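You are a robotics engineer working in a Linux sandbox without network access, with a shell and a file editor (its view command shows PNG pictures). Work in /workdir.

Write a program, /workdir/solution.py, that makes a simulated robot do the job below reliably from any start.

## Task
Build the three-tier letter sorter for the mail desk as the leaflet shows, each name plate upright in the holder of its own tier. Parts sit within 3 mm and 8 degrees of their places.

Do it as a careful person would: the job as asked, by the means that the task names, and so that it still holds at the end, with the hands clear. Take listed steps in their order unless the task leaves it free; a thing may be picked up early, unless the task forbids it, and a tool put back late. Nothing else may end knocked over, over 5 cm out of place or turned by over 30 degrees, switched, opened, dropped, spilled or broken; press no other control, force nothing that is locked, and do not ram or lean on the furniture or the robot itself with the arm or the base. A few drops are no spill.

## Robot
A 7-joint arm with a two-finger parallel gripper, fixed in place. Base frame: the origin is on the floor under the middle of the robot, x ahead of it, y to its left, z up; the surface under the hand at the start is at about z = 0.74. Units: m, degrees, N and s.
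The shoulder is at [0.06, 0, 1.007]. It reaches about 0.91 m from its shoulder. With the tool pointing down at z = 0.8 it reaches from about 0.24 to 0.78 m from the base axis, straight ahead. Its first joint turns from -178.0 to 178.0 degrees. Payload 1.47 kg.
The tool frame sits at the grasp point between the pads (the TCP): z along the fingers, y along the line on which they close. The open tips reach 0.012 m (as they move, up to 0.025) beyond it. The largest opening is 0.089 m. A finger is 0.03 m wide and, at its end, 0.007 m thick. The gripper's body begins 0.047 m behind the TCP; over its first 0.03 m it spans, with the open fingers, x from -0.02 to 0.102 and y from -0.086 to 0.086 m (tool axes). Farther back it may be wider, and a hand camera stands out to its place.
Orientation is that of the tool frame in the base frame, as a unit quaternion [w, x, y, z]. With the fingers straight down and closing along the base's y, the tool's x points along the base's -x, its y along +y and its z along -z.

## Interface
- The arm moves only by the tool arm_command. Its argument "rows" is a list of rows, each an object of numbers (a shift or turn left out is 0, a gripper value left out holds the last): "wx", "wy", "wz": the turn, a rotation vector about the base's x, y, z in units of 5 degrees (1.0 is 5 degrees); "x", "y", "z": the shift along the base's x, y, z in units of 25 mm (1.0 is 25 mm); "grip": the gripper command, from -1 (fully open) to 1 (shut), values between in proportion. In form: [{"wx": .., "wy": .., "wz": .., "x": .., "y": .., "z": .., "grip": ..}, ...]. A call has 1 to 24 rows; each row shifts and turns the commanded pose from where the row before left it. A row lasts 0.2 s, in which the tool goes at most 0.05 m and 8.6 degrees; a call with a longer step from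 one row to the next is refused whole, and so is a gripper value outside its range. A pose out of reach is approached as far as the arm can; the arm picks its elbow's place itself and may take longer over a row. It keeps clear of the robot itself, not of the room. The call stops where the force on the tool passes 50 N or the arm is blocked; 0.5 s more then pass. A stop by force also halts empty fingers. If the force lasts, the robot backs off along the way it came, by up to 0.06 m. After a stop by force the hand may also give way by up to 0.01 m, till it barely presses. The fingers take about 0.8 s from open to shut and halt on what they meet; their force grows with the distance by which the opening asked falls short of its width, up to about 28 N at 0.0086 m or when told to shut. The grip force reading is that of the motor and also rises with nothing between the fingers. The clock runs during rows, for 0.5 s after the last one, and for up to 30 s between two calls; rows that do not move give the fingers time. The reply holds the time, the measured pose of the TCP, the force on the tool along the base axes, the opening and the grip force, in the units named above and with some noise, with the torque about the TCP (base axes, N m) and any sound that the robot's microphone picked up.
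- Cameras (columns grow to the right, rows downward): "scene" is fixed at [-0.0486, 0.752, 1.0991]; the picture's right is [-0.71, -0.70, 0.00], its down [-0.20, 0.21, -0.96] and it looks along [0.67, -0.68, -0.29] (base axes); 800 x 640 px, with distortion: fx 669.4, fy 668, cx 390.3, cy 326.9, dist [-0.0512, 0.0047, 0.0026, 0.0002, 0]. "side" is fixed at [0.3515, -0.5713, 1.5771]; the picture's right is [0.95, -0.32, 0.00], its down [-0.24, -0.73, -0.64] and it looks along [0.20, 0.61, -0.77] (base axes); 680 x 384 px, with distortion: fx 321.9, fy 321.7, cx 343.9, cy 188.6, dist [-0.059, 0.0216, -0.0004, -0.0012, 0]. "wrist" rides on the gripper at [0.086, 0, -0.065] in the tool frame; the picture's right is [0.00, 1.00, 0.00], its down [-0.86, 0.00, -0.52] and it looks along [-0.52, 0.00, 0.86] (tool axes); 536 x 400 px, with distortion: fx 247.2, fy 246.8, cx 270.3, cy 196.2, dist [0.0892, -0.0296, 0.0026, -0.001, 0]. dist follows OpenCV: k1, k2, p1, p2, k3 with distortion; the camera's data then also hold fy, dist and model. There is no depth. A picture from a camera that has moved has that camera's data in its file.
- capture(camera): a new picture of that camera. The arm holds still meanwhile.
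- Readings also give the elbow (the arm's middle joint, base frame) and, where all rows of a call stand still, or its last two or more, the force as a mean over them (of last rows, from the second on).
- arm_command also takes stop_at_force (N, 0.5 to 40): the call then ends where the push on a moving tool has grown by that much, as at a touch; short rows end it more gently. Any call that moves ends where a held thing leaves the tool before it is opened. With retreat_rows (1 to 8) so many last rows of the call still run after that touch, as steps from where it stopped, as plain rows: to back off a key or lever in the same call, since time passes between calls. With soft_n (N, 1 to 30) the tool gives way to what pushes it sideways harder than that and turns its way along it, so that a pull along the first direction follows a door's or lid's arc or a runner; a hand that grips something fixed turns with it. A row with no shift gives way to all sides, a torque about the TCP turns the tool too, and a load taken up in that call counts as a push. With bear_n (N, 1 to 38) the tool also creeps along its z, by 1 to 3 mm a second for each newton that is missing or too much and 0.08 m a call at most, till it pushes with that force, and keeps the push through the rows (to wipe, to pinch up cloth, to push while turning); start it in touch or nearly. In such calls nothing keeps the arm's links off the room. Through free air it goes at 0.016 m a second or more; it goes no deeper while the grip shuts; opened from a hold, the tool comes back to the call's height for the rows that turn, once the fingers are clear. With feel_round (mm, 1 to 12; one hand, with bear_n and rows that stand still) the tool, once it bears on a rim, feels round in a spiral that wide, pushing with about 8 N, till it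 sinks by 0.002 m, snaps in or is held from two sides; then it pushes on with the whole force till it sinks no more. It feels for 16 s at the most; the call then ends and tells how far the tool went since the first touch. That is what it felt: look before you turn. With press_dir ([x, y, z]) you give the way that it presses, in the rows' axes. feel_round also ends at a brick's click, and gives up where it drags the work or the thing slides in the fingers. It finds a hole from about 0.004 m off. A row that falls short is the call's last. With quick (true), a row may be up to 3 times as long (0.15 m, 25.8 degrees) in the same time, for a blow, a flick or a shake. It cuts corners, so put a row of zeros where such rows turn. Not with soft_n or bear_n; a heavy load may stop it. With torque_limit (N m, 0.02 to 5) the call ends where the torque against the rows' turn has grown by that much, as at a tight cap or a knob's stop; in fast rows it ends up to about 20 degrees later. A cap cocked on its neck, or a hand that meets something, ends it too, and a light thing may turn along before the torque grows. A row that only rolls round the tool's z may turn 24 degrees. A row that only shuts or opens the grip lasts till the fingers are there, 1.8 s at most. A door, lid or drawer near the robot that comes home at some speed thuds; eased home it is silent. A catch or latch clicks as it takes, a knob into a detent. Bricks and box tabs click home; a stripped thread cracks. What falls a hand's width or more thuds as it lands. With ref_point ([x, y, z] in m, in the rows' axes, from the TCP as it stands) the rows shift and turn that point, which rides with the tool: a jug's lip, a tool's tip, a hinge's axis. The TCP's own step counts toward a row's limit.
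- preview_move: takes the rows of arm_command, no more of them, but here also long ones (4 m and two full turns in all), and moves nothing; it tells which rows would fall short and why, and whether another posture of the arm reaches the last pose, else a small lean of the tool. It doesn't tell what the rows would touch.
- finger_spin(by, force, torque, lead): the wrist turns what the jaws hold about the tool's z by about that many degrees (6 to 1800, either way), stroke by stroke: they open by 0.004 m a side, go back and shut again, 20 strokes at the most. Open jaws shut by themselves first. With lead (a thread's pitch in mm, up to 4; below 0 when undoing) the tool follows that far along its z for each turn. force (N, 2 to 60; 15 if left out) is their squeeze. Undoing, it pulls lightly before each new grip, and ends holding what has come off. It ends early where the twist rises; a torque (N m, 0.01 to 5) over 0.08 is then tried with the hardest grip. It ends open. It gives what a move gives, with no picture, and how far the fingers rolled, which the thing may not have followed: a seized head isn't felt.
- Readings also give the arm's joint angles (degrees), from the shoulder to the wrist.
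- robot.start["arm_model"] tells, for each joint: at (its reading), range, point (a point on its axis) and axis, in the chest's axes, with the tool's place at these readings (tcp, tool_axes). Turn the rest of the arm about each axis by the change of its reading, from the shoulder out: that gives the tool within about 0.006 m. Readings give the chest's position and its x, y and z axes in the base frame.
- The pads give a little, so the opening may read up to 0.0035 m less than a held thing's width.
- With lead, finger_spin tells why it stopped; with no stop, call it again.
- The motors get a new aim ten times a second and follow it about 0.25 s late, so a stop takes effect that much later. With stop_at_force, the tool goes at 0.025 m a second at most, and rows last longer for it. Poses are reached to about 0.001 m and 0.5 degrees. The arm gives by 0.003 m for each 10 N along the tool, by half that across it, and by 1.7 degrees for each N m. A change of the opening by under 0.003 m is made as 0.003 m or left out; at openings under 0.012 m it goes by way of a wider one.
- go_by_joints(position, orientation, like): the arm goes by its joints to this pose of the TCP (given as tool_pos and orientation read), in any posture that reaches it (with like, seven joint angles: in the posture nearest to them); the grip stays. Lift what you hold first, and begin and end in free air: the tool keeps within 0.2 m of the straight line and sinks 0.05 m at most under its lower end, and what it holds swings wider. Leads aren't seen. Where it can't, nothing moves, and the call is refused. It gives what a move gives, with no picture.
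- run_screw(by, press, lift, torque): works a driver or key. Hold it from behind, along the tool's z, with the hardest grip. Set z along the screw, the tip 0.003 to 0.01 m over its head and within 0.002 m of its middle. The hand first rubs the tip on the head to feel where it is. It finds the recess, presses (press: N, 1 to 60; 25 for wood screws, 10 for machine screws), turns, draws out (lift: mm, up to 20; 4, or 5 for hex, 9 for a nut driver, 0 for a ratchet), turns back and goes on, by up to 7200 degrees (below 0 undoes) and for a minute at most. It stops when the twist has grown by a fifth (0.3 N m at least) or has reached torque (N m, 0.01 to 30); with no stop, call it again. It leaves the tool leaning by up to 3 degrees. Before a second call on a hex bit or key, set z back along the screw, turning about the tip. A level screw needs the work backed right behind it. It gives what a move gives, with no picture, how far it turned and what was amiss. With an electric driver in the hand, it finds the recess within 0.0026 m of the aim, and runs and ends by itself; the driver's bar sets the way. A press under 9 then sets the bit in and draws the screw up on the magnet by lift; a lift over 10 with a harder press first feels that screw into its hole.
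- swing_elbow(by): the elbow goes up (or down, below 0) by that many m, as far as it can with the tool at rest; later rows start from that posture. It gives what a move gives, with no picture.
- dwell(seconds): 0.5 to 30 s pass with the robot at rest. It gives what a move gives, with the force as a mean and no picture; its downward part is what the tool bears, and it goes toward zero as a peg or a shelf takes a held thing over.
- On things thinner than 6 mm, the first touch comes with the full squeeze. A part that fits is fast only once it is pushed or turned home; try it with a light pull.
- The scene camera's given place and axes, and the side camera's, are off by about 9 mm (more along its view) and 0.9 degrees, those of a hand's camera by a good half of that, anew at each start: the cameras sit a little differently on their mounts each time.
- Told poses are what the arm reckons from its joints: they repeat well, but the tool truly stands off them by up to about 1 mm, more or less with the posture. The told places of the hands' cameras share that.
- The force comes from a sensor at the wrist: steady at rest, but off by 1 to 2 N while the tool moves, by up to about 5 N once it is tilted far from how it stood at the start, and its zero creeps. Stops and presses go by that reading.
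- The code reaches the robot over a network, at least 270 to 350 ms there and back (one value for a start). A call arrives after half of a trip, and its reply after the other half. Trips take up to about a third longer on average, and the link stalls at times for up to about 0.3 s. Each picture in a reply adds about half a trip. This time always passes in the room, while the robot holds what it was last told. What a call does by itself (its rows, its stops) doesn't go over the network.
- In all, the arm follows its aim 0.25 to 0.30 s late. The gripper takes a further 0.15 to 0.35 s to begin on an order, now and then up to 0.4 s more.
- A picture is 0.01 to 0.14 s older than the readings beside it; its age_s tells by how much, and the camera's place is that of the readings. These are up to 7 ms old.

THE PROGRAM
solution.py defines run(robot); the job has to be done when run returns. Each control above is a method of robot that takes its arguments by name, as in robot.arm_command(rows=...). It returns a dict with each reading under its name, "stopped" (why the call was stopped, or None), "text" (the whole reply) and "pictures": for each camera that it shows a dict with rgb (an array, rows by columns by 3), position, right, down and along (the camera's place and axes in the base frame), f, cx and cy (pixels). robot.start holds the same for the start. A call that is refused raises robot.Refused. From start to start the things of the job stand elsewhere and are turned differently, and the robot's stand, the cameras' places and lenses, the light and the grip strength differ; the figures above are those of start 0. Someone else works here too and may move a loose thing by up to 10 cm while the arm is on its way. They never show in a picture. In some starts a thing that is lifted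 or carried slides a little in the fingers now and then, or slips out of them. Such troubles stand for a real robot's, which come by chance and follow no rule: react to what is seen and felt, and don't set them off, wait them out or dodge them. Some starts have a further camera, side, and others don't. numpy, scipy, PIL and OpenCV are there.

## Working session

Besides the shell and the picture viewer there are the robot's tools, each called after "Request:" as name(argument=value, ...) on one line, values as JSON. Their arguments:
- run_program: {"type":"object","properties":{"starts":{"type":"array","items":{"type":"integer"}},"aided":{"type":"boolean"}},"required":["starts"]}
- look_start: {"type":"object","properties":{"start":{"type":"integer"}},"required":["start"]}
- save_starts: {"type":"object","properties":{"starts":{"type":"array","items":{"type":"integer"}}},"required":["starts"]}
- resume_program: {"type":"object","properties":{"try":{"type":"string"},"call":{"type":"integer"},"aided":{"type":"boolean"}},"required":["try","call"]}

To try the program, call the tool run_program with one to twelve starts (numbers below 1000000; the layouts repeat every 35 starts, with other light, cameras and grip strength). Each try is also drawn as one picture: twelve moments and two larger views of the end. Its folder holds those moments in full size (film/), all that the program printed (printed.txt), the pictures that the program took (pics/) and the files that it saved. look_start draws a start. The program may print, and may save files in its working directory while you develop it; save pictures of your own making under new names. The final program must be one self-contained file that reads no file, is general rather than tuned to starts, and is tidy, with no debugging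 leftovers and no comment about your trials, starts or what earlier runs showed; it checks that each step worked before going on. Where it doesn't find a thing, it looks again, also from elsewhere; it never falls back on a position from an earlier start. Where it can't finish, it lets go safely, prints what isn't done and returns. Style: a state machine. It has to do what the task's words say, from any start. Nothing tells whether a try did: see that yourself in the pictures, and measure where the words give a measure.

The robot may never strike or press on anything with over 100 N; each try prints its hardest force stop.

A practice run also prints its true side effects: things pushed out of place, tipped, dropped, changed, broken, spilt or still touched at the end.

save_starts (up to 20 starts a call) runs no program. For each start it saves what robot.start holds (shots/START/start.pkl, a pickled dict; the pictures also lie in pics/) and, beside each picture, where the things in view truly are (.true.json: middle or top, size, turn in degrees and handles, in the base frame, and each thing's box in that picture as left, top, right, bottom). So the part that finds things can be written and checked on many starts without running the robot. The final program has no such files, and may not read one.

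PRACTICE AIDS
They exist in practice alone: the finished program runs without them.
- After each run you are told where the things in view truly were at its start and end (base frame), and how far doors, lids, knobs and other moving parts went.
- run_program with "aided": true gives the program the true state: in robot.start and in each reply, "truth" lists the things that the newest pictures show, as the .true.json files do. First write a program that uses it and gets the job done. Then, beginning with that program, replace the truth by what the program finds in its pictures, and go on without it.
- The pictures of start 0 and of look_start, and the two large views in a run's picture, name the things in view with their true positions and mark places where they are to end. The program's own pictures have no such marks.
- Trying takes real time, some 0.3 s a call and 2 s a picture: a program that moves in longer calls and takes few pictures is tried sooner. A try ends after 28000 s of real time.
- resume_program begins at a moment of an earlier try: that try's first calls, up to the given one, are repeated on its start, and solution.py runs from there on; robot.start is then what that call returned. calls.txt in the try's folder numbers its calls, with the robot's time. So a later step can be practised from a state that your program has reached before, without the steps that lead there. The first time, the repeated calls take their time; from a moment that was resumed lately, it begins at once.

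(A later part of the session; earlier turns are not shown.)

```bash
cd /workdir && ls && wc -l src/* src_v1/* && cat mk.sh && cat src/a_head.py src/b_shapes.py
```

```text
__pycache__
dev.py
devlog.py
dims.pkl
dr.py
dry.py
exp_head.py
fitdims.py
geo.py
hunt.py
lib0.py
mk.sh
mont.py
pics
rp.py
runs
shots
slips.py
solution.py
src
src_v1
st.py
start0
summ.py
t1.py
t2.py
t3.py
t4.py
t5.py
t6.py
t7.py
truth.py
v
   121 src/a_head.py
   237 src/b_shapes.py
   239 src/c_vision.py
   143 src/d_find.py
   138 src/e_arm.py
   254 src/f_kit.py
   324 src/g_task.py
    99 src_v1/a_head.py
   215 src_v1/b_shapes.py
   228 src_v1/c_vision.py
   139 src_v1/d_find.py
   138 src_v1/e_arm.py
   111 src_v1/f_kit.py
   324 src_v1/g_task.py
  2710 total
#!/bin/bash
# mk.sh [run_dir call] : development build;  mk.sh final : the plain program
cd /workdir
cat src/*.py > solution.py
[ "$1" = final ] && exit
cat devlog.py >> solution.py
if [ -n "$1" ]; then echo "_REPLAY=('/workdir/$1',$2)" >> solution.py; else echo "_REPLAY=None" >> solution.py; fi
python -m py_compile solution.py
"""Builds the three-tier letter sorter in the leaflet's order.

Every part is found by matching its edge model to pictures of the wrist camera.  A state
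machine takes the parts one by one: look, grasp, carry, aim, insert, verify.
Lengths are in metres, angles in degrees and poses are 4x4 matrices in the base frame.
"""
import copy
import functools
import itertools
from dataclasses import dataclass
from enum import Enum, auto

import cv2
import numpy as np
from scipy.spatial.transform import Rotation

MM = 0.001
TABLE_Z = 0.74
BOARD_Z = TABLE_Z + 8 * MM
UP = np.array([0.0, 0.0, 1.0])


# ---------------------------------------------------------------- poses

def twist(vector):
    """Pose(s) from a shift and a rotation vector in radians."""
    vector = np.asarray(vector, float)
    result = np.zeros(vector.shape[:-1] + (4, 4))
    result[..., :3, :3] = Rotation.from_rotvec(vector[..., 3:]).as_matrix()
    result[..., :3, 3] = vector[..., :3]
    result[..., 3, 3] = 1
    return result


def untwist(pose):
    return np.r_[pose[:3, 3], Rotation.from_matrix(pose[:3, :3]).as_rotvec()]


def shift(x=0.0, y=0.0, z=0.0):
    return twist([x, y, z, 0, 0, 0])


def turn(x=0.0, y=0.0, z=0.0):
    return twist(np.r_[0, 0, 0, np.radians([x, y, z])])


def inv(pose):
    return np.linalg.inv(pose)


def apply(pose, points):
    return np.asarray(points) @ pose[:3, :3].T + pose[:3, 3]


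def unit(vectors):
    return vectors / np.maximum(np.linalg.norm(vectors, axis=-1, keepdims=True), 1e-12)


def gap(pose, other):
    return np.linalg.norm(pose[:3, 3] - other[:3, 3])


def wrap(angle):
    return (angle + 180) % 360 - 180


def heading(vector):
    return np.degrees(np.arctan2(vector[1], vector[0]))


def yaw_of(pose):
    """Heading of a pose's x axis, read from its y axis so that a pitch does not matter."""
    return wrap(heading(pose[:3, 1]) + (-90 if pose[2, 2] > 0 else 90))


def lean_of(pose):
    """Angle between a pose's z axis and the vertical."""
    return np.degrees(np.arccos(min(1.0, abs(pose[2, 2]))))


def is_upright(pose):
    return pose[2, 2] > 0.9


def level(pose):
    return shift(*pose[:3, 3]) @ turn(z=yaw_of(pose))


def plumb(pose):
    """The pose made exactly level if it is nearly so."""
    return level(pose) if is_upright(pose) and lean_of(pose) < 3 else pose


def frame_at(origin, y, z):
    """The frame with that y axis whose z axis lies nearest to `z`."""
    pose, x = shift(*origin), unit(np.cross(y, z))
    pose[:3, :3] = np.c_[x, unit(y), np.cross(x, unit(y))]
    return pose


def hand_pose(position, yaw, pitch=0.0):
    """Fingers down, the camera toward `yaw`, the tips swung that way by `pitch`."""
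    return shift(*position) @ turn(z=yaw) @ turn(x=180) @ turn(y=pitch)


def span(reach, step):
    count = int(round(reach / step))
    return np.arange(-count, count + 1) * step


def grid(x=(0,), y=(0,), z=(0,), rx=(0,), ry=(0,), rz=(0,)):
    """All combinations of the given shifts and turns, as twist vectors."""
    axes = [x, y, z, np.radians(rx), np.radians(ry), np.radians(rz)]
    return np.stack(np.meshgrid(*axes, indexing="ij"), -1).reshape(-1, 6).astype(float)


def spread(x, y, z, rx, ry, rz):
    """Expected errors of a pose, given in millimetres and degrees."""
    return np.r_[np.array([x, y, z]) * MM, np.radians([rx, ry, rz])]


# ---------------------------------------------------------------- shapes

class Shape:
    """Sharp edges, round rods and convex solids of a thing.  It is built in millimetres."""
    FACES = 14

    def __init__(self, step, grain=3):
        self.step, self.grain = step, grain
        self.points, self.tangents = np.zeros((0, 3)), np.zeros((0, 3))
        self.rod_points, self.rod_tangents = np.zeros((0, 3)), np.zeros((0, 3))
        self.rod_radii = np.zeros(0)
        self.solids = np.zeros((0, self.FACES, 4))
        self.hull = np.zeros((0, 3))

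    def _along(self, start, end, step):
        start, end = np.array(start, float), np.array(end, float)
        count = max(1, int(round(np.linalg.norm(end - start) / (step or self.step))))
        share = (np.arange(count)[:, None] + 0.5) / count
        return (start + share * (end - start)) * MM, np.tile(unit(end - start), (count, 1))

    def _edge(self, points, tangents):
        self.points = np.vstack([self.points, points])
        self.tangents = np.vstack([self.tangents, tangents])

    def line(self, start, end, step=None):
        self._edge(*self._along(start, end, step))

    def ring(self, centre, radius, count):
        angle = (np.arange(count) + 0.5) * 2 * np.pi / count
        outward = np.c_[np.cos(angle), np.sin(angle), np.zeros(count)]
        self._edge((centre + radius * outward) * MM, np.cross([0, 0, 1], outward))

    def _solid(self, normals, offsets):
        planes = np.c_[normals, np.asarray(offsets) * MM]
        planes = planes[np.minimum(np.arange(self.FACES), len(planes) - 1)]
        self.solids = np.concatenate([self.solids, planes[None]])

    def block(self, corner, opposite, cut=None):
        """A box, optionally cut by a plane given as (outward normal, point)."""
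        low, high = np.minimum(corner, opposite), np.maximum(corner, opposite)
        normals, offsets = np.vstack([np.eye(3), -np.eye(3)]), np.r_[high, -low]
        points = grid(*(np.linspace(a, b, int((b - a) // self.grain) + 2) for a, b in zip(low, high)))[:, :3]
        if cut:
            normal = unit(np.array(cut[0], float))
            normals, offsets = np.vstack([normals, normal]), np.r_[offsets, normal @ cut[1]]
            points = points[points @ normal <= offsets[-1] + 1e-6]
        self._solid(normals, offsets)
        self.hull = np.vstack([self.hull, points * MM])

    def rod(self, start, end, radius, step=None):
        points, tangents = self._along(start, end, step)
        self.rod_points = np.vstack([self.rod_points, points])
        self.rod_tangents = np.vstack([self.rod_tangents, tangents])
        self.rod_radii = np.r_[self.rod_radii, np.full(len(points), radius * MM)]
        axis = tangents[0]
        across = unit(np.cross(axis, np.eye(3)[np.argmin(abs(axis))]))
        angle = np.arange(12)[:, None] * np.pi / 6
        sides = np.cos(angle) * across + np.sin(angle) * np.cross(axis, across)
        self._solid(np.vstack([sides, axis, -axis]),
                    np.r_[sides @ start + 0.96 * radius, axis @ end, -axis @ start])
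        stations = np.linspace(start, end, int(np.linalg.norm(np.subtract(end, start)) // self.grain) + 2)
        rings = np.vstack([radius * sides, radius / 2 * sides[::2]])
        self.hull = np.vstack([self.hull, (stations[:, None] + rings).reshape(-1, 3) * MM])

    def joined(self, other, pose):
        """A new shape: this one together with another that stands at `pose`."""
        both, axes = Shape(self.step), pose[:3, :3].T
        for name in ("points", "rod_points", "hull"):
            setattr(both, name, np.vstack([getattr(self, name), apply(pose, getattr(other, name))]))
        for name in ("tangents", "rod_tangents"):
            setattr(both, name, np.vstack([getattr(self, name), getattr(other, name) @ axes]))
        both.rod_radii = np.r_[self.rod_radii, other.rod_radii]
        normals = other.solids[..., :3] @ axes
        both.solids = np.concatenate([self.solids, np.dstack([normals, other.solids[..., 3] + normals @ pose[:3, 3]])])
        return both

    def gleaming(self):
        """How it looks when it lies down: polished rods mirror the ground but for a bright band."""
        shape = copy.copy(self)
        shape.rod_radii = 0.72 * self.rod_radii
        shape.solids = self.solids[:0]
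        return shape

    def sketch(self, count):
        """A few edge points, their directions and their offsets from the rods' axes, for rough matching."""
        rows = np.vstack([np.c_[self.points, self.tangents, np.zeros(len(self.points))]]
                         + [np.c_[self.rod_points, self.rod_tangents, side * self.rod_radii] for side in (1, -1)])
        rows = rows[np.linspace(0, len(rows) - 1, count).astype(int)].astype(np.float32)
        return rows[:, :3], rows[:, 3:6], rows[:, 6:]

    def outline(self, eye):
        """Points and directions of all edges and rod contours, as seen from `eye`."""
        sight = eye - self.rod_points
        sight -= (sight * self.rod_tangents).sum(1, keepdims=True) * self.rod_tangents
        sine = np.minimum(self.rod_radii / np.maximum(np.linalg.norm(sight, axis=1), 1e-9), 1)[:, None]
        centre = self.rod_points + unit(sight) * sine * self.rod_radii[:, None]
        aside = unit(np.cross(sight, self.rod_tangents)) * np.sqrt(1 - sine ** 2) * self.rod_radii[:, None]
        return (np.vstack([self.points, centre + aside, centre - aside]),
                np.vstack([self.tangents, self.rod_tangents, self.rod_tangents]))

    def hides(self, eye, points):
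        """Which of the points lie behind or within this shape."""
        room = self.solids[..., 3] - 0.2 * MM - self.solids[..., :3] @ eye
        rate = ((points - eye) @ self.solids[..., :3].reshape(-1, 3).T).reshape(len(points), *room.shape)
        crossing = room / np.where(rate == 0, 1e-12, rate)
        enter = np.where(rate < 0, crossing, 0).max(2, initial=0)
        leave = np.where(rate >= 0, crossing, 1).min(2, initial=1)
        return (enter < leave).any(1)


BOSSES = [(x, y) for x in (85, -85) for y in (94, -94)]


def tray_shape():
    """Origin under the middle of the floor; the name plate's holder lies toward -x."""
    shape = Shape(step=8)
    for side in (1, -1):
        for y in (86 * side, 83 * side):
            shape.line((-100, y, 40), (120, y, 40))
            shape.line((-120, y, 14), (-100, y, 40))
        shape.line((-120, 86 * side, 0), (120, 86 * side, 0), 16)
        shape.line((-117, 83 * side, 4.3), (117, 83 * side, 4.3), 16)
        shape.line((120, 86 * side, 0), (120, 86 * side, 40))
        shape.line((-120, 86 * side, 0), (-120, 86 * side, 14))
        shape.line((-130.4, 34 * side, 13), (-120, 34 * side, 13), 4)
        shape.line((-130.4, 34 * side, 0), (-130.4, 34 * side, 13), 4)
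        shape.line((-127, 30.6 * side, 12.6), (-123.4, 30.6 * side, 12.6), 2)
        shape.block((-120, 83 * side, 0), (120, 86 * side, 40), cut=((-26, 0, 20), (-100, 0, 40)))
    for x, z, step in ((120, 40, 8), (117, 40, 8), (120, 0, 16), (117, 4.3, 16),
                       (-120, 14, 8), (-117, 14, 8), (-120, 0, 8), (-117, 4.3, 16)):
        shape.line((x, -85, z), (x, 85, z), step)
    for x, z in ((-130.4, 0), (-130.4, 13), (-127.1, 12.6), (-123.3, 12.6)):
        shape.line((x, -31, z), (x, 31, z), 5)
    for x, y in BOSSES:
        shape.ring((x, y, 39.8), 9.5, 16)
        shape.ring((x, y, 39.2), 4.0, 12)
        shape.rod((x, y, 0), (x, y, 39), 9.5)
    shape.block((-120, -86, 0), (120, 86, 4))
    shape.block((117, -86, 0), (120, 86, 40))
    shape.block((-120, -86, 0), (-117, 86, 14))
    shape.block((-130.4, -34, 0), (-120, 34, 12.6))
    return shape


def add_sleeve(shape, x, top):
    """The wooden sleeve in which a pin stands on the kit's board."""
    shape.rod((x, 0, top - 18), (x, 0, top), 9.5)
    shape.ring((x, 0, top - 18), 9.5, 16)
    shape.ring((x, 0, top), 9.5, 16)


def riser_shape(sleeved=False):
    """Origin in the middle, z along the pins."""
    shape = Shape(step=4)
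    shape.rod((0, 0, -20), (0, 0, 20), 7.5)
    for end in (1, -1):
        shape.rod((0, 0, 20 * end), (0, 0, 34 * end), 4)
        shape.ring((0, 0, 20 * end), 7.5, 20)
        shape.ring((0, 0, 20 * end), 4, 10)
        shape.ring((0, 0, 34 * end), 4, 12)
        shape.ring((0, 0, 36 * end), 2.5, 8)
    if sleeved:
        add_sleeve(shape, 0, -20)
    return shape


def add_leg(shape, x, sleeved):
    shape.rod((x, 0, 20), (x, 0, 39), 4)
    shape.rod((x, 0, 16), (x, 0, 20), 7.5)
    shape.rod((x, 0, 0), (x, 0, 16), 4)
    shape.ring((x, 0, 20), 7.5, 20)
    shape.ring((x, 0, 16), 7.5, 12)
    if sleeved:
        add_sleeve(shape, x, 16)
    return shape


def hoop_shape(sleeved=False):
    """Origin midway between the tips of the legs, x along the bar."""
    shape = Shape(step=5)
    shape.rod((-65, 0, 59), (65, 0, 59), 4, 8)
    for side in (1, -1):
        bend = [(side * (65 + 20 * np.sin(a)), 0, 39 + 20 * np.cos(a)) for a in np.linspace(0, np.pi / 2, 7)]
        for start, end in zip(bend, bend[1:]):
            shape.rod(start, end, 4)
        add_leg(shape, 85 * side, sleeved)
    return shape


def plate_shape(exposed_from=-15):
    """Origin in the middle, x along the lettering and z up it."""
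    shape = Shape(step=4)
    for a in (1, -1):
        for z in (15, -15) if exposed_from == -15 else (15,):
            shape.line((-30, 1.5 * a, z), (30, 1.5 * a, z))
            shape.line((30 * a, -0.9, z), (30 * a, 0.9, z), 0.45)
        for b in (1, -1):
            shape.line((30 * a, 1.5 * b, exposed_from), (30 * a, 1.5 * b, 15), 3)
    shape.block((-30, -1.5, -15), (30, 1.5, 15))
    return shape


def tip_reach(opening):
    """How far the fingertips stand out beyond the TCP; the fingers swing on 55 mm links."""
    return np.sqrt((55 * MM) ** 2 - (opening / 2 - 9 * MM) ** 2) - 30 * MM


@functools.lru_cache(maxsize=None)
def hand_shape(opening, with_body=True):
    """The gripper in the tool frame."""
    shape = Shape(step=8, grain=12)
    tip, inner = tip_reach(opening) / MM, opening / 2 / MM
    for side in (1, -1):
        shape.block((-16, side * (inner - 0.5), tip + 0.8), (16, side * (inner + 8), tip - 22))
        shape.block((-16, side * (inner - 0.5), tip - 18), (16, side * (inner + 15), tip - 42))
        shape.block((-19, side * (inner + 3), tip - 38), (19, side * (inner + 27), tip - 55))
        shape.block((-19, side * (inner + 3), tip - 50), (19, side * (inner + 42), tip - 75))
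    if with_body:
        shape.block((-24, -55, -47), (24, 55, -110))
        shape.block((-45, -45, -110), (45, 45, -200))
        shape.block((24, -25, -47), (102, 25, -90))
    return shape


def fingertips(opening):
    """Points all over the ends of the fingers, in the tool frame."""
    inner = opening / 2
    return grid(span(15 * MM, 3 * MM), np.outer((1, -1), inner + np.array([0, 3.5, 7]) * MM).ravel(),
                (tip_reach(opening),))[:, :3]


TRAY, RISER, HOOP, PLATE = tray_shape(), riser_shape(), hoop_shape(), plate_shape()
STORED_RISER, STORED_HOOP = riser_shape(sleeved=True), hoop_shape(sleeved=True)
STORED_LEG = add_leg(Shape(step=5), 0, sleeved=True)
STANDING_PLATE = plate_shape(exposed_from=-4)
```

```bash
cd /workdir && cat src/c_vision.py src/d_find.py
```

```text
# ---------------------------------------------------------------- pictures

def told_pose(picture):
    left, _, right = np.linalg.svd(np.array([picture["right"], picture["down"], picture["along"]], float).T)
    pose = shift(*picture["position"])
    pose[:3, :3] = left @ right
    return pose


def tool_pose(reply):
    w, x, y, z = reply["orientation"]
    return twist(np.r_[reply["tool_pos"], Rotation.from_quat([x, y, z, w]).as_rotvec()])


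def sample(image, pixels, method=cv2.INTER_LINEAR):
    """Values of an image at a two-dimensional array of pixel positions."""
    return cv2.remap(image, pixels.astype(np.float32), None, method, borderMode=cv2.BORDER_CONSTANT)


def thin_edges(image, valid):
    """Edges one pixel wide; the two channels hold strength times the doubled direction."""
    gx, gy = (cv2.Sobel(image, cv2.CV_32F, *order, scale=1 / 8) for order in ((1, 0), (0, 1)))
    cos2, sin2 = (gx * gx - gy * gy).sum(2), (2 * gx * gy).sum(2)
    power = np.hypot(cos2, sin2) + 1e-6
    angle = 0.5 * np.arctan2(sin2, cos2)
    here = np.dstack(np.meshgrid(np.arange(image.shape[1]), np.arange(image.shape[0])))
    across = np.dstack([np.cos(angle), np.sin(angle)])
    crest = (power >= sample(power, here + across)) & (power >= sample(power, here - across))
    return (np.dstack([cos2, sin2]) * (crest * valid / (power + 25))[..., None]).astype(np.float32)


def widen(edges, blur):
    return cv2.GaussianBlur(edges, (0, 0), blur) * np.float32(blur * np.sqrt(2 * np.pi))


def doubled(directions):
    x, y = directions[..., 0], directions[..., 1]
    return np.stack([x * x - y * y, 2 * x * y], -1)


class HandCamera:
    """The wrist camera's lens, its told mount on the tool and the measured error of that."""

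    def __init__(self, start):
        picture = start["pictures"]["wrist"]
        self.mount = inv(tool_pose(start)) @ told_pose(picture)
        self.error = np.eye(4)
        self.focal = float(picture["f"])
        self.centre = np.array([picture["cx"], picture["cy"]], float)
        height, width = picture["rgb"].shape[:2]
        lens = np.array([[self.focal, 0, self.centre[0]],
                         [0, picture.get("fy", self.focal), self.centre[1]], [0, 0, 1]])
        self.pinhole = lens.copy()
        self.pinhole[1, 1] = self.focal
        self.lookup, _ = cv2.initUndistortRectifyMap(
            lens, np.array(picture.get("dist", np.zeros(5)), float), None, self.pinhole, (width, height), cv2.CV_32FC2)
        self.valid = ((self.lookup > 3) & (self.lookup < (width - 4, height - 4))).all(2).astype(np.float32)


class View:
    """One picture of the wrist camera, freed of distortion."""

    def __init__(self, camera, picture, readings):
        self.camera = camera
        self.tool = told_pose(picture) @ inv(camera.mount)
        self.tool[:3, 3] = readings["tool_pos"]
        self.fingers = hand_shape(readings["grip_width"], with_body=False)
        smooth = cv2.GaussianBlur(np.asarray(picture["rgb"], np.float32), (0, 0), 0.55)
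        self.image = cv2.remap(smooth, camera.lookup, None, cv2.INTER_CUBIC, borderMode=cv2.BORDER_REPLICATE)
        self._edges = {}

    @property
    def pose(self):
        return self.tool @ self.camera.mount @ self.camera.error

    def edges(self, blur):
        if blur not in self._edges:
            self._edges[blur] = (widen(self.edges(0), blur) if blur
                                 else thin_edges(cv2.GaussianBlur(self.image, (0, 0), 0.5), self.camera.valid))
        return self._edges[blur]

    def strange_edges(self, known):
        """The thin edges that none of the known (shape, pose) things accounts for."""
        edges = self.edges(0)
        expected = np.zeros_like(edges)
        for shape, pose in known:
            points, normals = self.outline(shape, pose)
            for pixel, normal in zip(self.pixels(apply(inv(self.pose) @ pose, points)), normals):
                ends = np.int32(pixel + 0.5 + np.outer((1, -1), normal[::-1] * (-1, 1)) * shape.step).tolist()
                cv2.line(expected, *ends, doubled(normal).tolist(), 3)
        return edges * ((edges * expected).sum(2) < 0.7 * np.linalg.norm(edges, axis=2))[..., None]

    def pixels(self, local):
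        """Where points given in the camera's frame appear."""
        return local[..., :2] / np.maximum(local[..., 2:], 0.01) * self.camera.focal + self.camera.centre

    def shows(self, points, screens=()):
        """Which points are in the picture and hidden by neither the fingers nor the (shape, pose) screens."""
        local = apply(inv(self.pose), points)
        shown = local[:, 2] > 0.02
        if shown.any():
            shown &= sample(self.camera.valid, self.pixels(local)[None])[0] > 0.99
        for shape, pose in [(self.fingers, self.tool), *screens]:
            back = inv(pose)
            shown[shown] = ~shape.hides(apply(back, self.pose[:3, 3]), apply(back, points[shown]))
        return shown

    def colours(self, points):
        return sample(self.image, self.pixels(apply(inv(self.pose), points))[None])[0]

    def outline(self, shape, pose, screens=()):
        """The visible edge points of a shape (in its own frame) and their normals in the picture."""
        points, tangents = shape.outline(apply(inv(pose), self.pose[:3, 3]))
        shown = self.shows(apply(pose, points), [(shape, pose), *screens])
        points, tangents, to_camera = points[shown], tangents[shown], inv(self.pose) @ pose
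        along = unit(self.pixels(apply(to_camera, points + 1e-4 * tangents)) - self.pixels(apply(to_camera, points)))
        return points, along[:, ::-1] * (-1, 1)

    def nearest_edges(self, pixels, normals, reach):
        """Offset along each normal to the likeliest edge, and a weight from 0 to 1 for it."""
        steps = span(2 * reach + 1.5, 0.5)
        rays = pixels[:, None] + steps[:, None] * normals[:, None]
        sideways = normals[:, None, ::-1] * (-1.2, 1.2)
        profile = sum(sample(self.image, rays + k * sideways, cv2.INTER_CUBIC) for k in (-1, 0, 1)) / 3
        slope, steps = np.linalg.norm(profile[:, 2:] - profile[:, :-2], axis=2), steps[2:-2]
        before, middle, after = slope[:, :-2], slope[:, 1:-1], slope[:, 2:]
        strength = np.where((middle > before) & (middle >= after), middle ** 2 / (middle ** 2 + 36), 0)
        best = np.arange(len(pixels)), (strength * np.exp(-0.5 * (steps / reach) ** 2)).argmax(1)
        bend = np.minimum(before[best] - 2 * middle[best] + after[best], -1e-6)
        return steps[best[1]] + np.clip(0.25 * (before[best] - after[best]) / bend, -0.5, 0.5), strength[best]

    def from_above(self, height, corner, size, cell):
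        """The picture laid onto a level plane, and where that is covered."""
        plane = np.array([[cell, 0, corner[0]], [0, cell, corner[1]], [0, 0, height], [0, 0, 1]])
        warp = self.camera.pinhole @ inv(self.pose)[:3] @ plane
        flags = cv2.INTER_LINEAR | cv2.WARP_INVERSE_MAP
        image, valid = (cv2.warpPerspective(layer, warp, size, flags=flags)
                        for layer in (self.image, self.camera.valid))
        depth = warp[2, 0] * np.arange(size[0]) + warp[2, 1] * np.arange(size[1])[:, None] + warp[2, 2]
        return image, cv2.erode(valid * (depth > 0), np.ones((3, 3)))


# ---------------------------------------------------------------- fitting shapes to pictures

class Match:
    """A shape's visible edge points in one view, each paired with an edge of the picture."""

    def __init__(self, view, shape, pose, screens, reach):
        self.view = view
        self.points, self.normals = view.outline(shape, pose, screens)
        self.targets, self.weights = np.zeros((0, 2)), np.zeros(0)
        if len(self.points):
            pixels = view.pixels(apply(inv(view.pose) @ pose, self.points))
            offsets, self.weights = view.nearest_edges(pixels, self.normals, reach)
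            self.targets = pixels + offsets[:, None] * self.normals

    def equations(self, pose, frame, tolerance):
        """Misses in pixels, their robust weights, and their slopes against twists of `frame` and the camera."""
        to_camera = inv(self.view.pose) @ pose
        local = apply(to_camera, self.points)
        misses = ((self.view.pixels(local) - self.targets) * self.normals).sum(1)
        pull = np.c_[self.normals, -(self.normals * local[:, :2]).sum(1) / local[:, 2]]
        pull *= self.view.camera.focal / local[:, 2:]
        inner = pull @ (to_camera @ frame)[:3, :3]
        return (misses, self.weights / (1 + (misses / tolerance) ** 2),
                np.c_[inner, np.cross(apply(inv(frame), self.points), inner)], -np.c_[pull, np.cross(local, pull)])


@dataclass
class Fit:
    pose: np.ndarray
    support: float
    count: int


def scan(views, shape, pose, twists, screens=(), blur=1.2, frame=np.eye(4)):
    """How well the pictures' edges agree with the shape after each twist of `frame` (0 to 1)."""
    moves = frame @ twist(twists) @ inv(frame)
    total, count = np.zeros(len(twists)), 0
    for view in views:
        points, normals = view.outline(shape, pose, screens)
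        if len(points):
            poses = (inv(view.pose) @ pose @ moves).astype(np.float32)
            local = points.astype(np.float32) @ poses[:, :3, :3].transpose(0, 2, 1) + poses[:, None, :3, 3]
            total += np.clip((sample(view.edges(blur), view.pixels(local)) * doubled(normals)).sum(2), -0.2, 1).sum(1)
            count += len(points)
    return total / max(count, 0.4 * len(views) * (len(shape.points) + 2 * len(shape.rod_points)))


def fit(views, shape, expected, errors, screens=(), start=None, frame=np.eye(4), reaches=(2.5, 1.6, 1.1)):
    """Refines a pose by its edges.  `errors` tells how far it may stray from `expected`, in `frame`."""
    pose = expected if start is None else start
    for reach in reaches:
        matches = [Match(view, shape, pose, screens, reach) for view in views]
        for _ in range(4):
            normal = np.diag(errors ** -2.0)
            right = normal @ untwist(inv(expected @ frame) @ pose @ frame)
            for match in matches:
                misses, weights, slopes, _ = match.equations(pose, frame, 0.45 * reach)
                normal = normal + 2 * (slopes.T * weights) @ slopes
                right = right + 2 * (slopes.T * weights) @ misses
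            pose = pose @ frame @ twist(-np.linalg.solve(normal, right)) @ inv(frame)
    weights = np.concatenate([match.equations(pose, frame, 1.0)[1] for match in matches])
    return Fit(pose, weights.sum() / max(len(weights), 1), len(weights))


def locate(views, shape, guess, errors, twists, screens=(), blur=1.2, frame=np.eye(4)):
    """Refines a guess, or the best place of a scan round it where that fits clearly better."""
    best = twists[scan(views, shape, guess, twists, screens, blur, frame).argmax()]
    near, far = (fit(views, shape, start, errors, screens, frame=frame)
                 for start in (guess, guess @ frame @ twist(best) @ inv(frame)))
    return far if far.support > near.support + 0.04 else near


def calibrate(camera, sightings, poses):
    """Solves for the camera's mounting error and returns the trays' poses.

    `sightings` holds (tray's colour, view, tray's pose in the camera's frame); `poses` the rough poses.
    """
    names = list(poses)
    errors = np.concatenate([spread(5, 5, 5, 1, 1, 1)] + [spread(50, 50, 1, 0.02, 0.02, 20)] * len(names))
    expected, poses = dict(poses), dict(poses)
    matches = [(name, Match(view, TRAY, view.pose @ seen, (), 1.1)) for name, view, seen in sightings]
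    for tolerance in (20, 10, 5, 3, 2, 1.5, 1, 1):
        normal = np.diag(errors ** -2.0)
        right = normal @ np.concatenate([untwist(camera.error)]
                                        + [untwist(inv(expected[name]) @ poses[name]) for name in names])
        for name, match in matches:
            misses, weights, of_tray, of_camera = match.equations(poses[name], np.eye(4), tolerance)
            slopes = np.c_[of_camera, of_tray]
            at = np.r_[0:6, np.arange(6) + 6 * (1 + names.index(name))]
            normal[np.ix_(at, at)] += 0.2 * (slopes.T * weights) @ slopes
            right[at] += 0.2 * (slopes.T * weights) @ misses
        steps = twist(-np.linalg.solve(normal, right).reshape(-1, 6))
        camera.error = camera.error @ steps[0]
        poses = {name: poses[name] @ step for name, step in zip(names, steps[1:])}
    return poses


# ---------------------------------------------------------------- finding things

FLAT = spread(6, 6, 6, 0.7, 0.7, 4)
UPRIGHT = spread(3, 3, 0.5, 0.2, 0.2, 0.01)
FLOOR_POINTS = grid(x=span(0.09, 0.015), y=span(0.06, 0.015), z=(4 * MM,))[:, :3]
WALL_POINTS = np.vstack([grid(x=span(0.09, 0.01), y=(-0.0828, 0.0828), z=(0.022,)),
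                         grid(x=(0.1168,), y=span(0.07, 0.01), z=(0.022,))])[:, :3]
PLATE_FACE = grid(x=span(0.026, 0.0065), z=(0.001, 0.007, 0.013))[:, :3]


def peaks(scores, radius, count):
    """Indices of the highest local maxima of a two-dimensional array."""
    tops = np.argwhere((scores == cv2.dilate(scores, np.ones((2 * radius + 1,) * 2))) & (scores > 0))
    return tops[np.argsort(-scores[tuple(tops.T)])[:count]]


def distinct(fits, least_count, least_support=0.63, apart=0.03):
    """The convincing fits, one for each place, the best first."""
    kept = []
    for result in sorted(fits, key=lambda result: -result.support):
        if (result.support > least_support and result.count > least_count
                and all(gap(result.pose, other.pose) > apart for other in kept)):
            kept.append(result)
    return kept


def match_from_above(view, points, tangents, height, centre, reach, cell, yaws, count):
    """Level poses at which an outline in the plane `height` agrees best with the picture."""
    half = int(np.linalg.norm(points[:, :2], axis=1).max() / cell) + 2
    size = 2 * (int(reach / cell) + half) + 1
    corner = np.asarray(centre[:2]) - cell * (size // 2)
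    edges = widen(thin_edges(*view.from_above(height, corner, (size, size), cell)), 1.2)
    scores = []
    for yaw in yaws:
        template = np.zeros((2 * half + 1, 2 * half + 1, 2), np.float32)
        columns, rows = np.round(apply(turn(z=yaw), points)[:, :2] / cell).astype(int).T + half
        np.add.at(template, (rows, columns), -doubled(apply(turn(z=yaw), tangents)))
        scores.append(cv2.matchTemplate(edges, template, cv2.TM_CCORR))
    scores = np.array(scores)
    return [shift(*(corner + cell * (np.array([column, row]) + half)), height)
            @ turn(z=yaws[scores[:, row, column].argmax()]) for row, column in peaks(scores.max(0), 3, count)]


def median_colour(view, shape, pose, points):
    points = apply(pose, points)
    points = points[view.shows(points, [(shape, pose)])]
    return np.median(view.colours(points), axis=0) + 1 if len(points) >= 8 else None


def tray_colour(view, pose):
    """Judged by the walls, which unlike the floor catch no glare."""
    floor, walls = (median_colour(view, TRAY, pose, points) for points in (FLOOR_POINTS, WALL_POINTS))
    if floor is None or walls is None or floor[1] > 1.12 * floor[::2].mean() or floor[0] > 1.45 * floor[2]:
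        return None
    if walls[2] > 1.5 * walls[0] and floor[2] > 1.15 * floor[0] and walls[2] > 1.2 * walls[1] + 3:
        return "blue"
    return "white" if walls.mean() > 0.4 * np.percentile(view.image[::4, ::4].mean(2), 97) else "black"


def find_trays(view, centre, reach):
    """The best fit for each colour of tray whose middle lies within `reach` of `centre`."""
    rim = TRAY.points[:, 2] > 38 * MM
    guesses = []
    for height in (TABLE_Z + 0.028, TABLE_Z + 0.05):
        places = match_from_above(view, TRAY.points[rim], TRAY.tangents[rim], height, centre, reach,
                                  2.5 * MM, np.arange(0, 360, 3.0), 24)
        guesses += [guess for guess in (place @ shift(z=-0.04) for place in places) if tray_colour(view, guess)][:8]
    offsets = grid(span(0.006, 0.002), span(0.006, 0.002), span(0.012, 0.004), rz=span(2, 2))
    fits = [locate([view], TRAY, guess @ turn(z=flip), FLAT, offsets) for guess in guesses for flip in (0, 180)]
    fits = distinct(fits, 200, least_support=0.55, apart=0.16)
    return {colour: result for result in fits[::-1] if (colour := tray_colour(view, result.pose))}


def find_posts(views, shape, height, centre, reach, screens, count):
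    """Likely places of an upright, round shape, the best first."""
    tile, cell = 21, 2.5 * MM
    middles = span(reach, tile * cell)
    offsets = (np.arange(tile) - tile // 2) * cell
    scores = np.block([[scan(views, shape, shift(centre[0] + x, centre[1] + y, height), grid(offsets, offsets),
                             screens).reshape(tile, tile) for y in middles] for x in middles])
    origin = np.asarray(centre[:2]) + middles[0] + offsets[0]
    return [shift(*(origin + cell * index), height) for index in peaks(scores.astype(np.float32), 6, count)]


def tint(colours, name):
    """How clearly (0 to 1) colours are those of steel, of wood or of the red, yellow or green plate."""
    red, green, blue = np.moveaxis(np.log(np.maximum(colours, 0) + 12), -1, 0)
    margins = {"red": (red - green - 0.4, 0.45 - abs(green - blue)),
               "yellow": (green - blue - 0.55, 0.45 - abs(red - green - 0.25)),
               "green": (green - red - 0.08, green - blue - 0.35),
               "wood": (red - blue - 0.28, 0.4 - abs(red - green - 0.1)),
               "steel": (0.33 - abs(red - blue), 0.2 - abs(green - (red + blue) / 2))}[name]
    return np.clip(np.minimum(*margins) / 0.15, 0, 1)


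def tint_at(views, name, points):
    """Mean tint over the views at an array of points."""
    return np.mean([tint(sample(view.image, view.pixels(apply(inv(view.pose), points))), name) for view in views], 0)


def find_risers(views, centre, reach, screens):
    """Poses of the risers that stand in sleeves."""
    places = find_posts(views, STORED_RISER, BOARD_Z + 38 * MM, centre, reach, screens, 14)
    return distinct([fit(views, STORED_RISER, pose, UPRIGHT, screens) for pose in places], 90, 0.52)


def find_hoops(views, centre, reach, screens):
    """Poses of the hoops that stand in sleeves; one visible leg is enough."""
    results = []
    for leg in find_posts(views, STORED_LEG, BOARD_Z + 2 * MM, centre, reach, screens, 16):
        swings, options = grid(rz=span(9, 1)), []
        for yaw in range(0, 360, 18):
            guess = leg @ turn(z=yaw) @ shift(x=0.085)
            scores = scan(views, STORED_HOOP, guess, swings, screens, frame=shift(x=-0.085))
            options.append((scores.max(), leg @ turn(z=yaw) @ twist(swings[scores.argmax()]) @ shift(x=0.085)))
        results.append(fit(views, STORED_HOOP, max(options, key=lambda option: option[0])[1],
                           spread(3, 3, 0.5, 0.5, 0.1, 2), screens))
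    return distinct(results, 150, 0.57)


def find_plates(views, centre, reach, screens, colour):
    """Poses of the plates of that colour that stand upright on a board."""
    cell, height = 3 * MM, BOARD_Z + 15 * MM
    steps = span(reach, cell)
    places = grid(centre[0] + steps, centre[1] + steps, (height + 8 * MM,))[:, :3].reshape(len(steps), -1, 3)
    votes = cv2.GaussianBlur(tint_at(views, colour, places).astype(np.float32) ** 2, (0, 0), 2.5)
    offsets = grid(span(0.021, 0.0015), span(0.009, 0.0015), rz=(-3, 0, 3))
    results = []
    for i, j in peaks(votes, 8, 12):
        options = []
        for yaw in range(0, 180, 9):
            guess = shift(*places[i, j, :2], height) @ turn(z=yaw)
            poses = guess @ twist(offsets)
            faces = PLATE_FACE @ poses[:, :3, :3].transpose(0, 2, 1) + poses[:, None, :3, 3]
            scores = tint_at(views, colour, faces).mean(1) * scan(views, STANDING_PLATE, guess, offsets, screens)
            options.append((scores.max(), poses[scores.argmax()]))
        result = fit(views, STANDING_PLATE, max(options, key=lambda option: option[0])[1],
                     spread(2, 2, 0.5, 1, 0.2, 3), screens)
        if tint_at(views, colour, apply(result.pose, PLATE_FACE)[None]).mean() > 0.3:
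            results.append(result)
    return distinct(results, 70)
```

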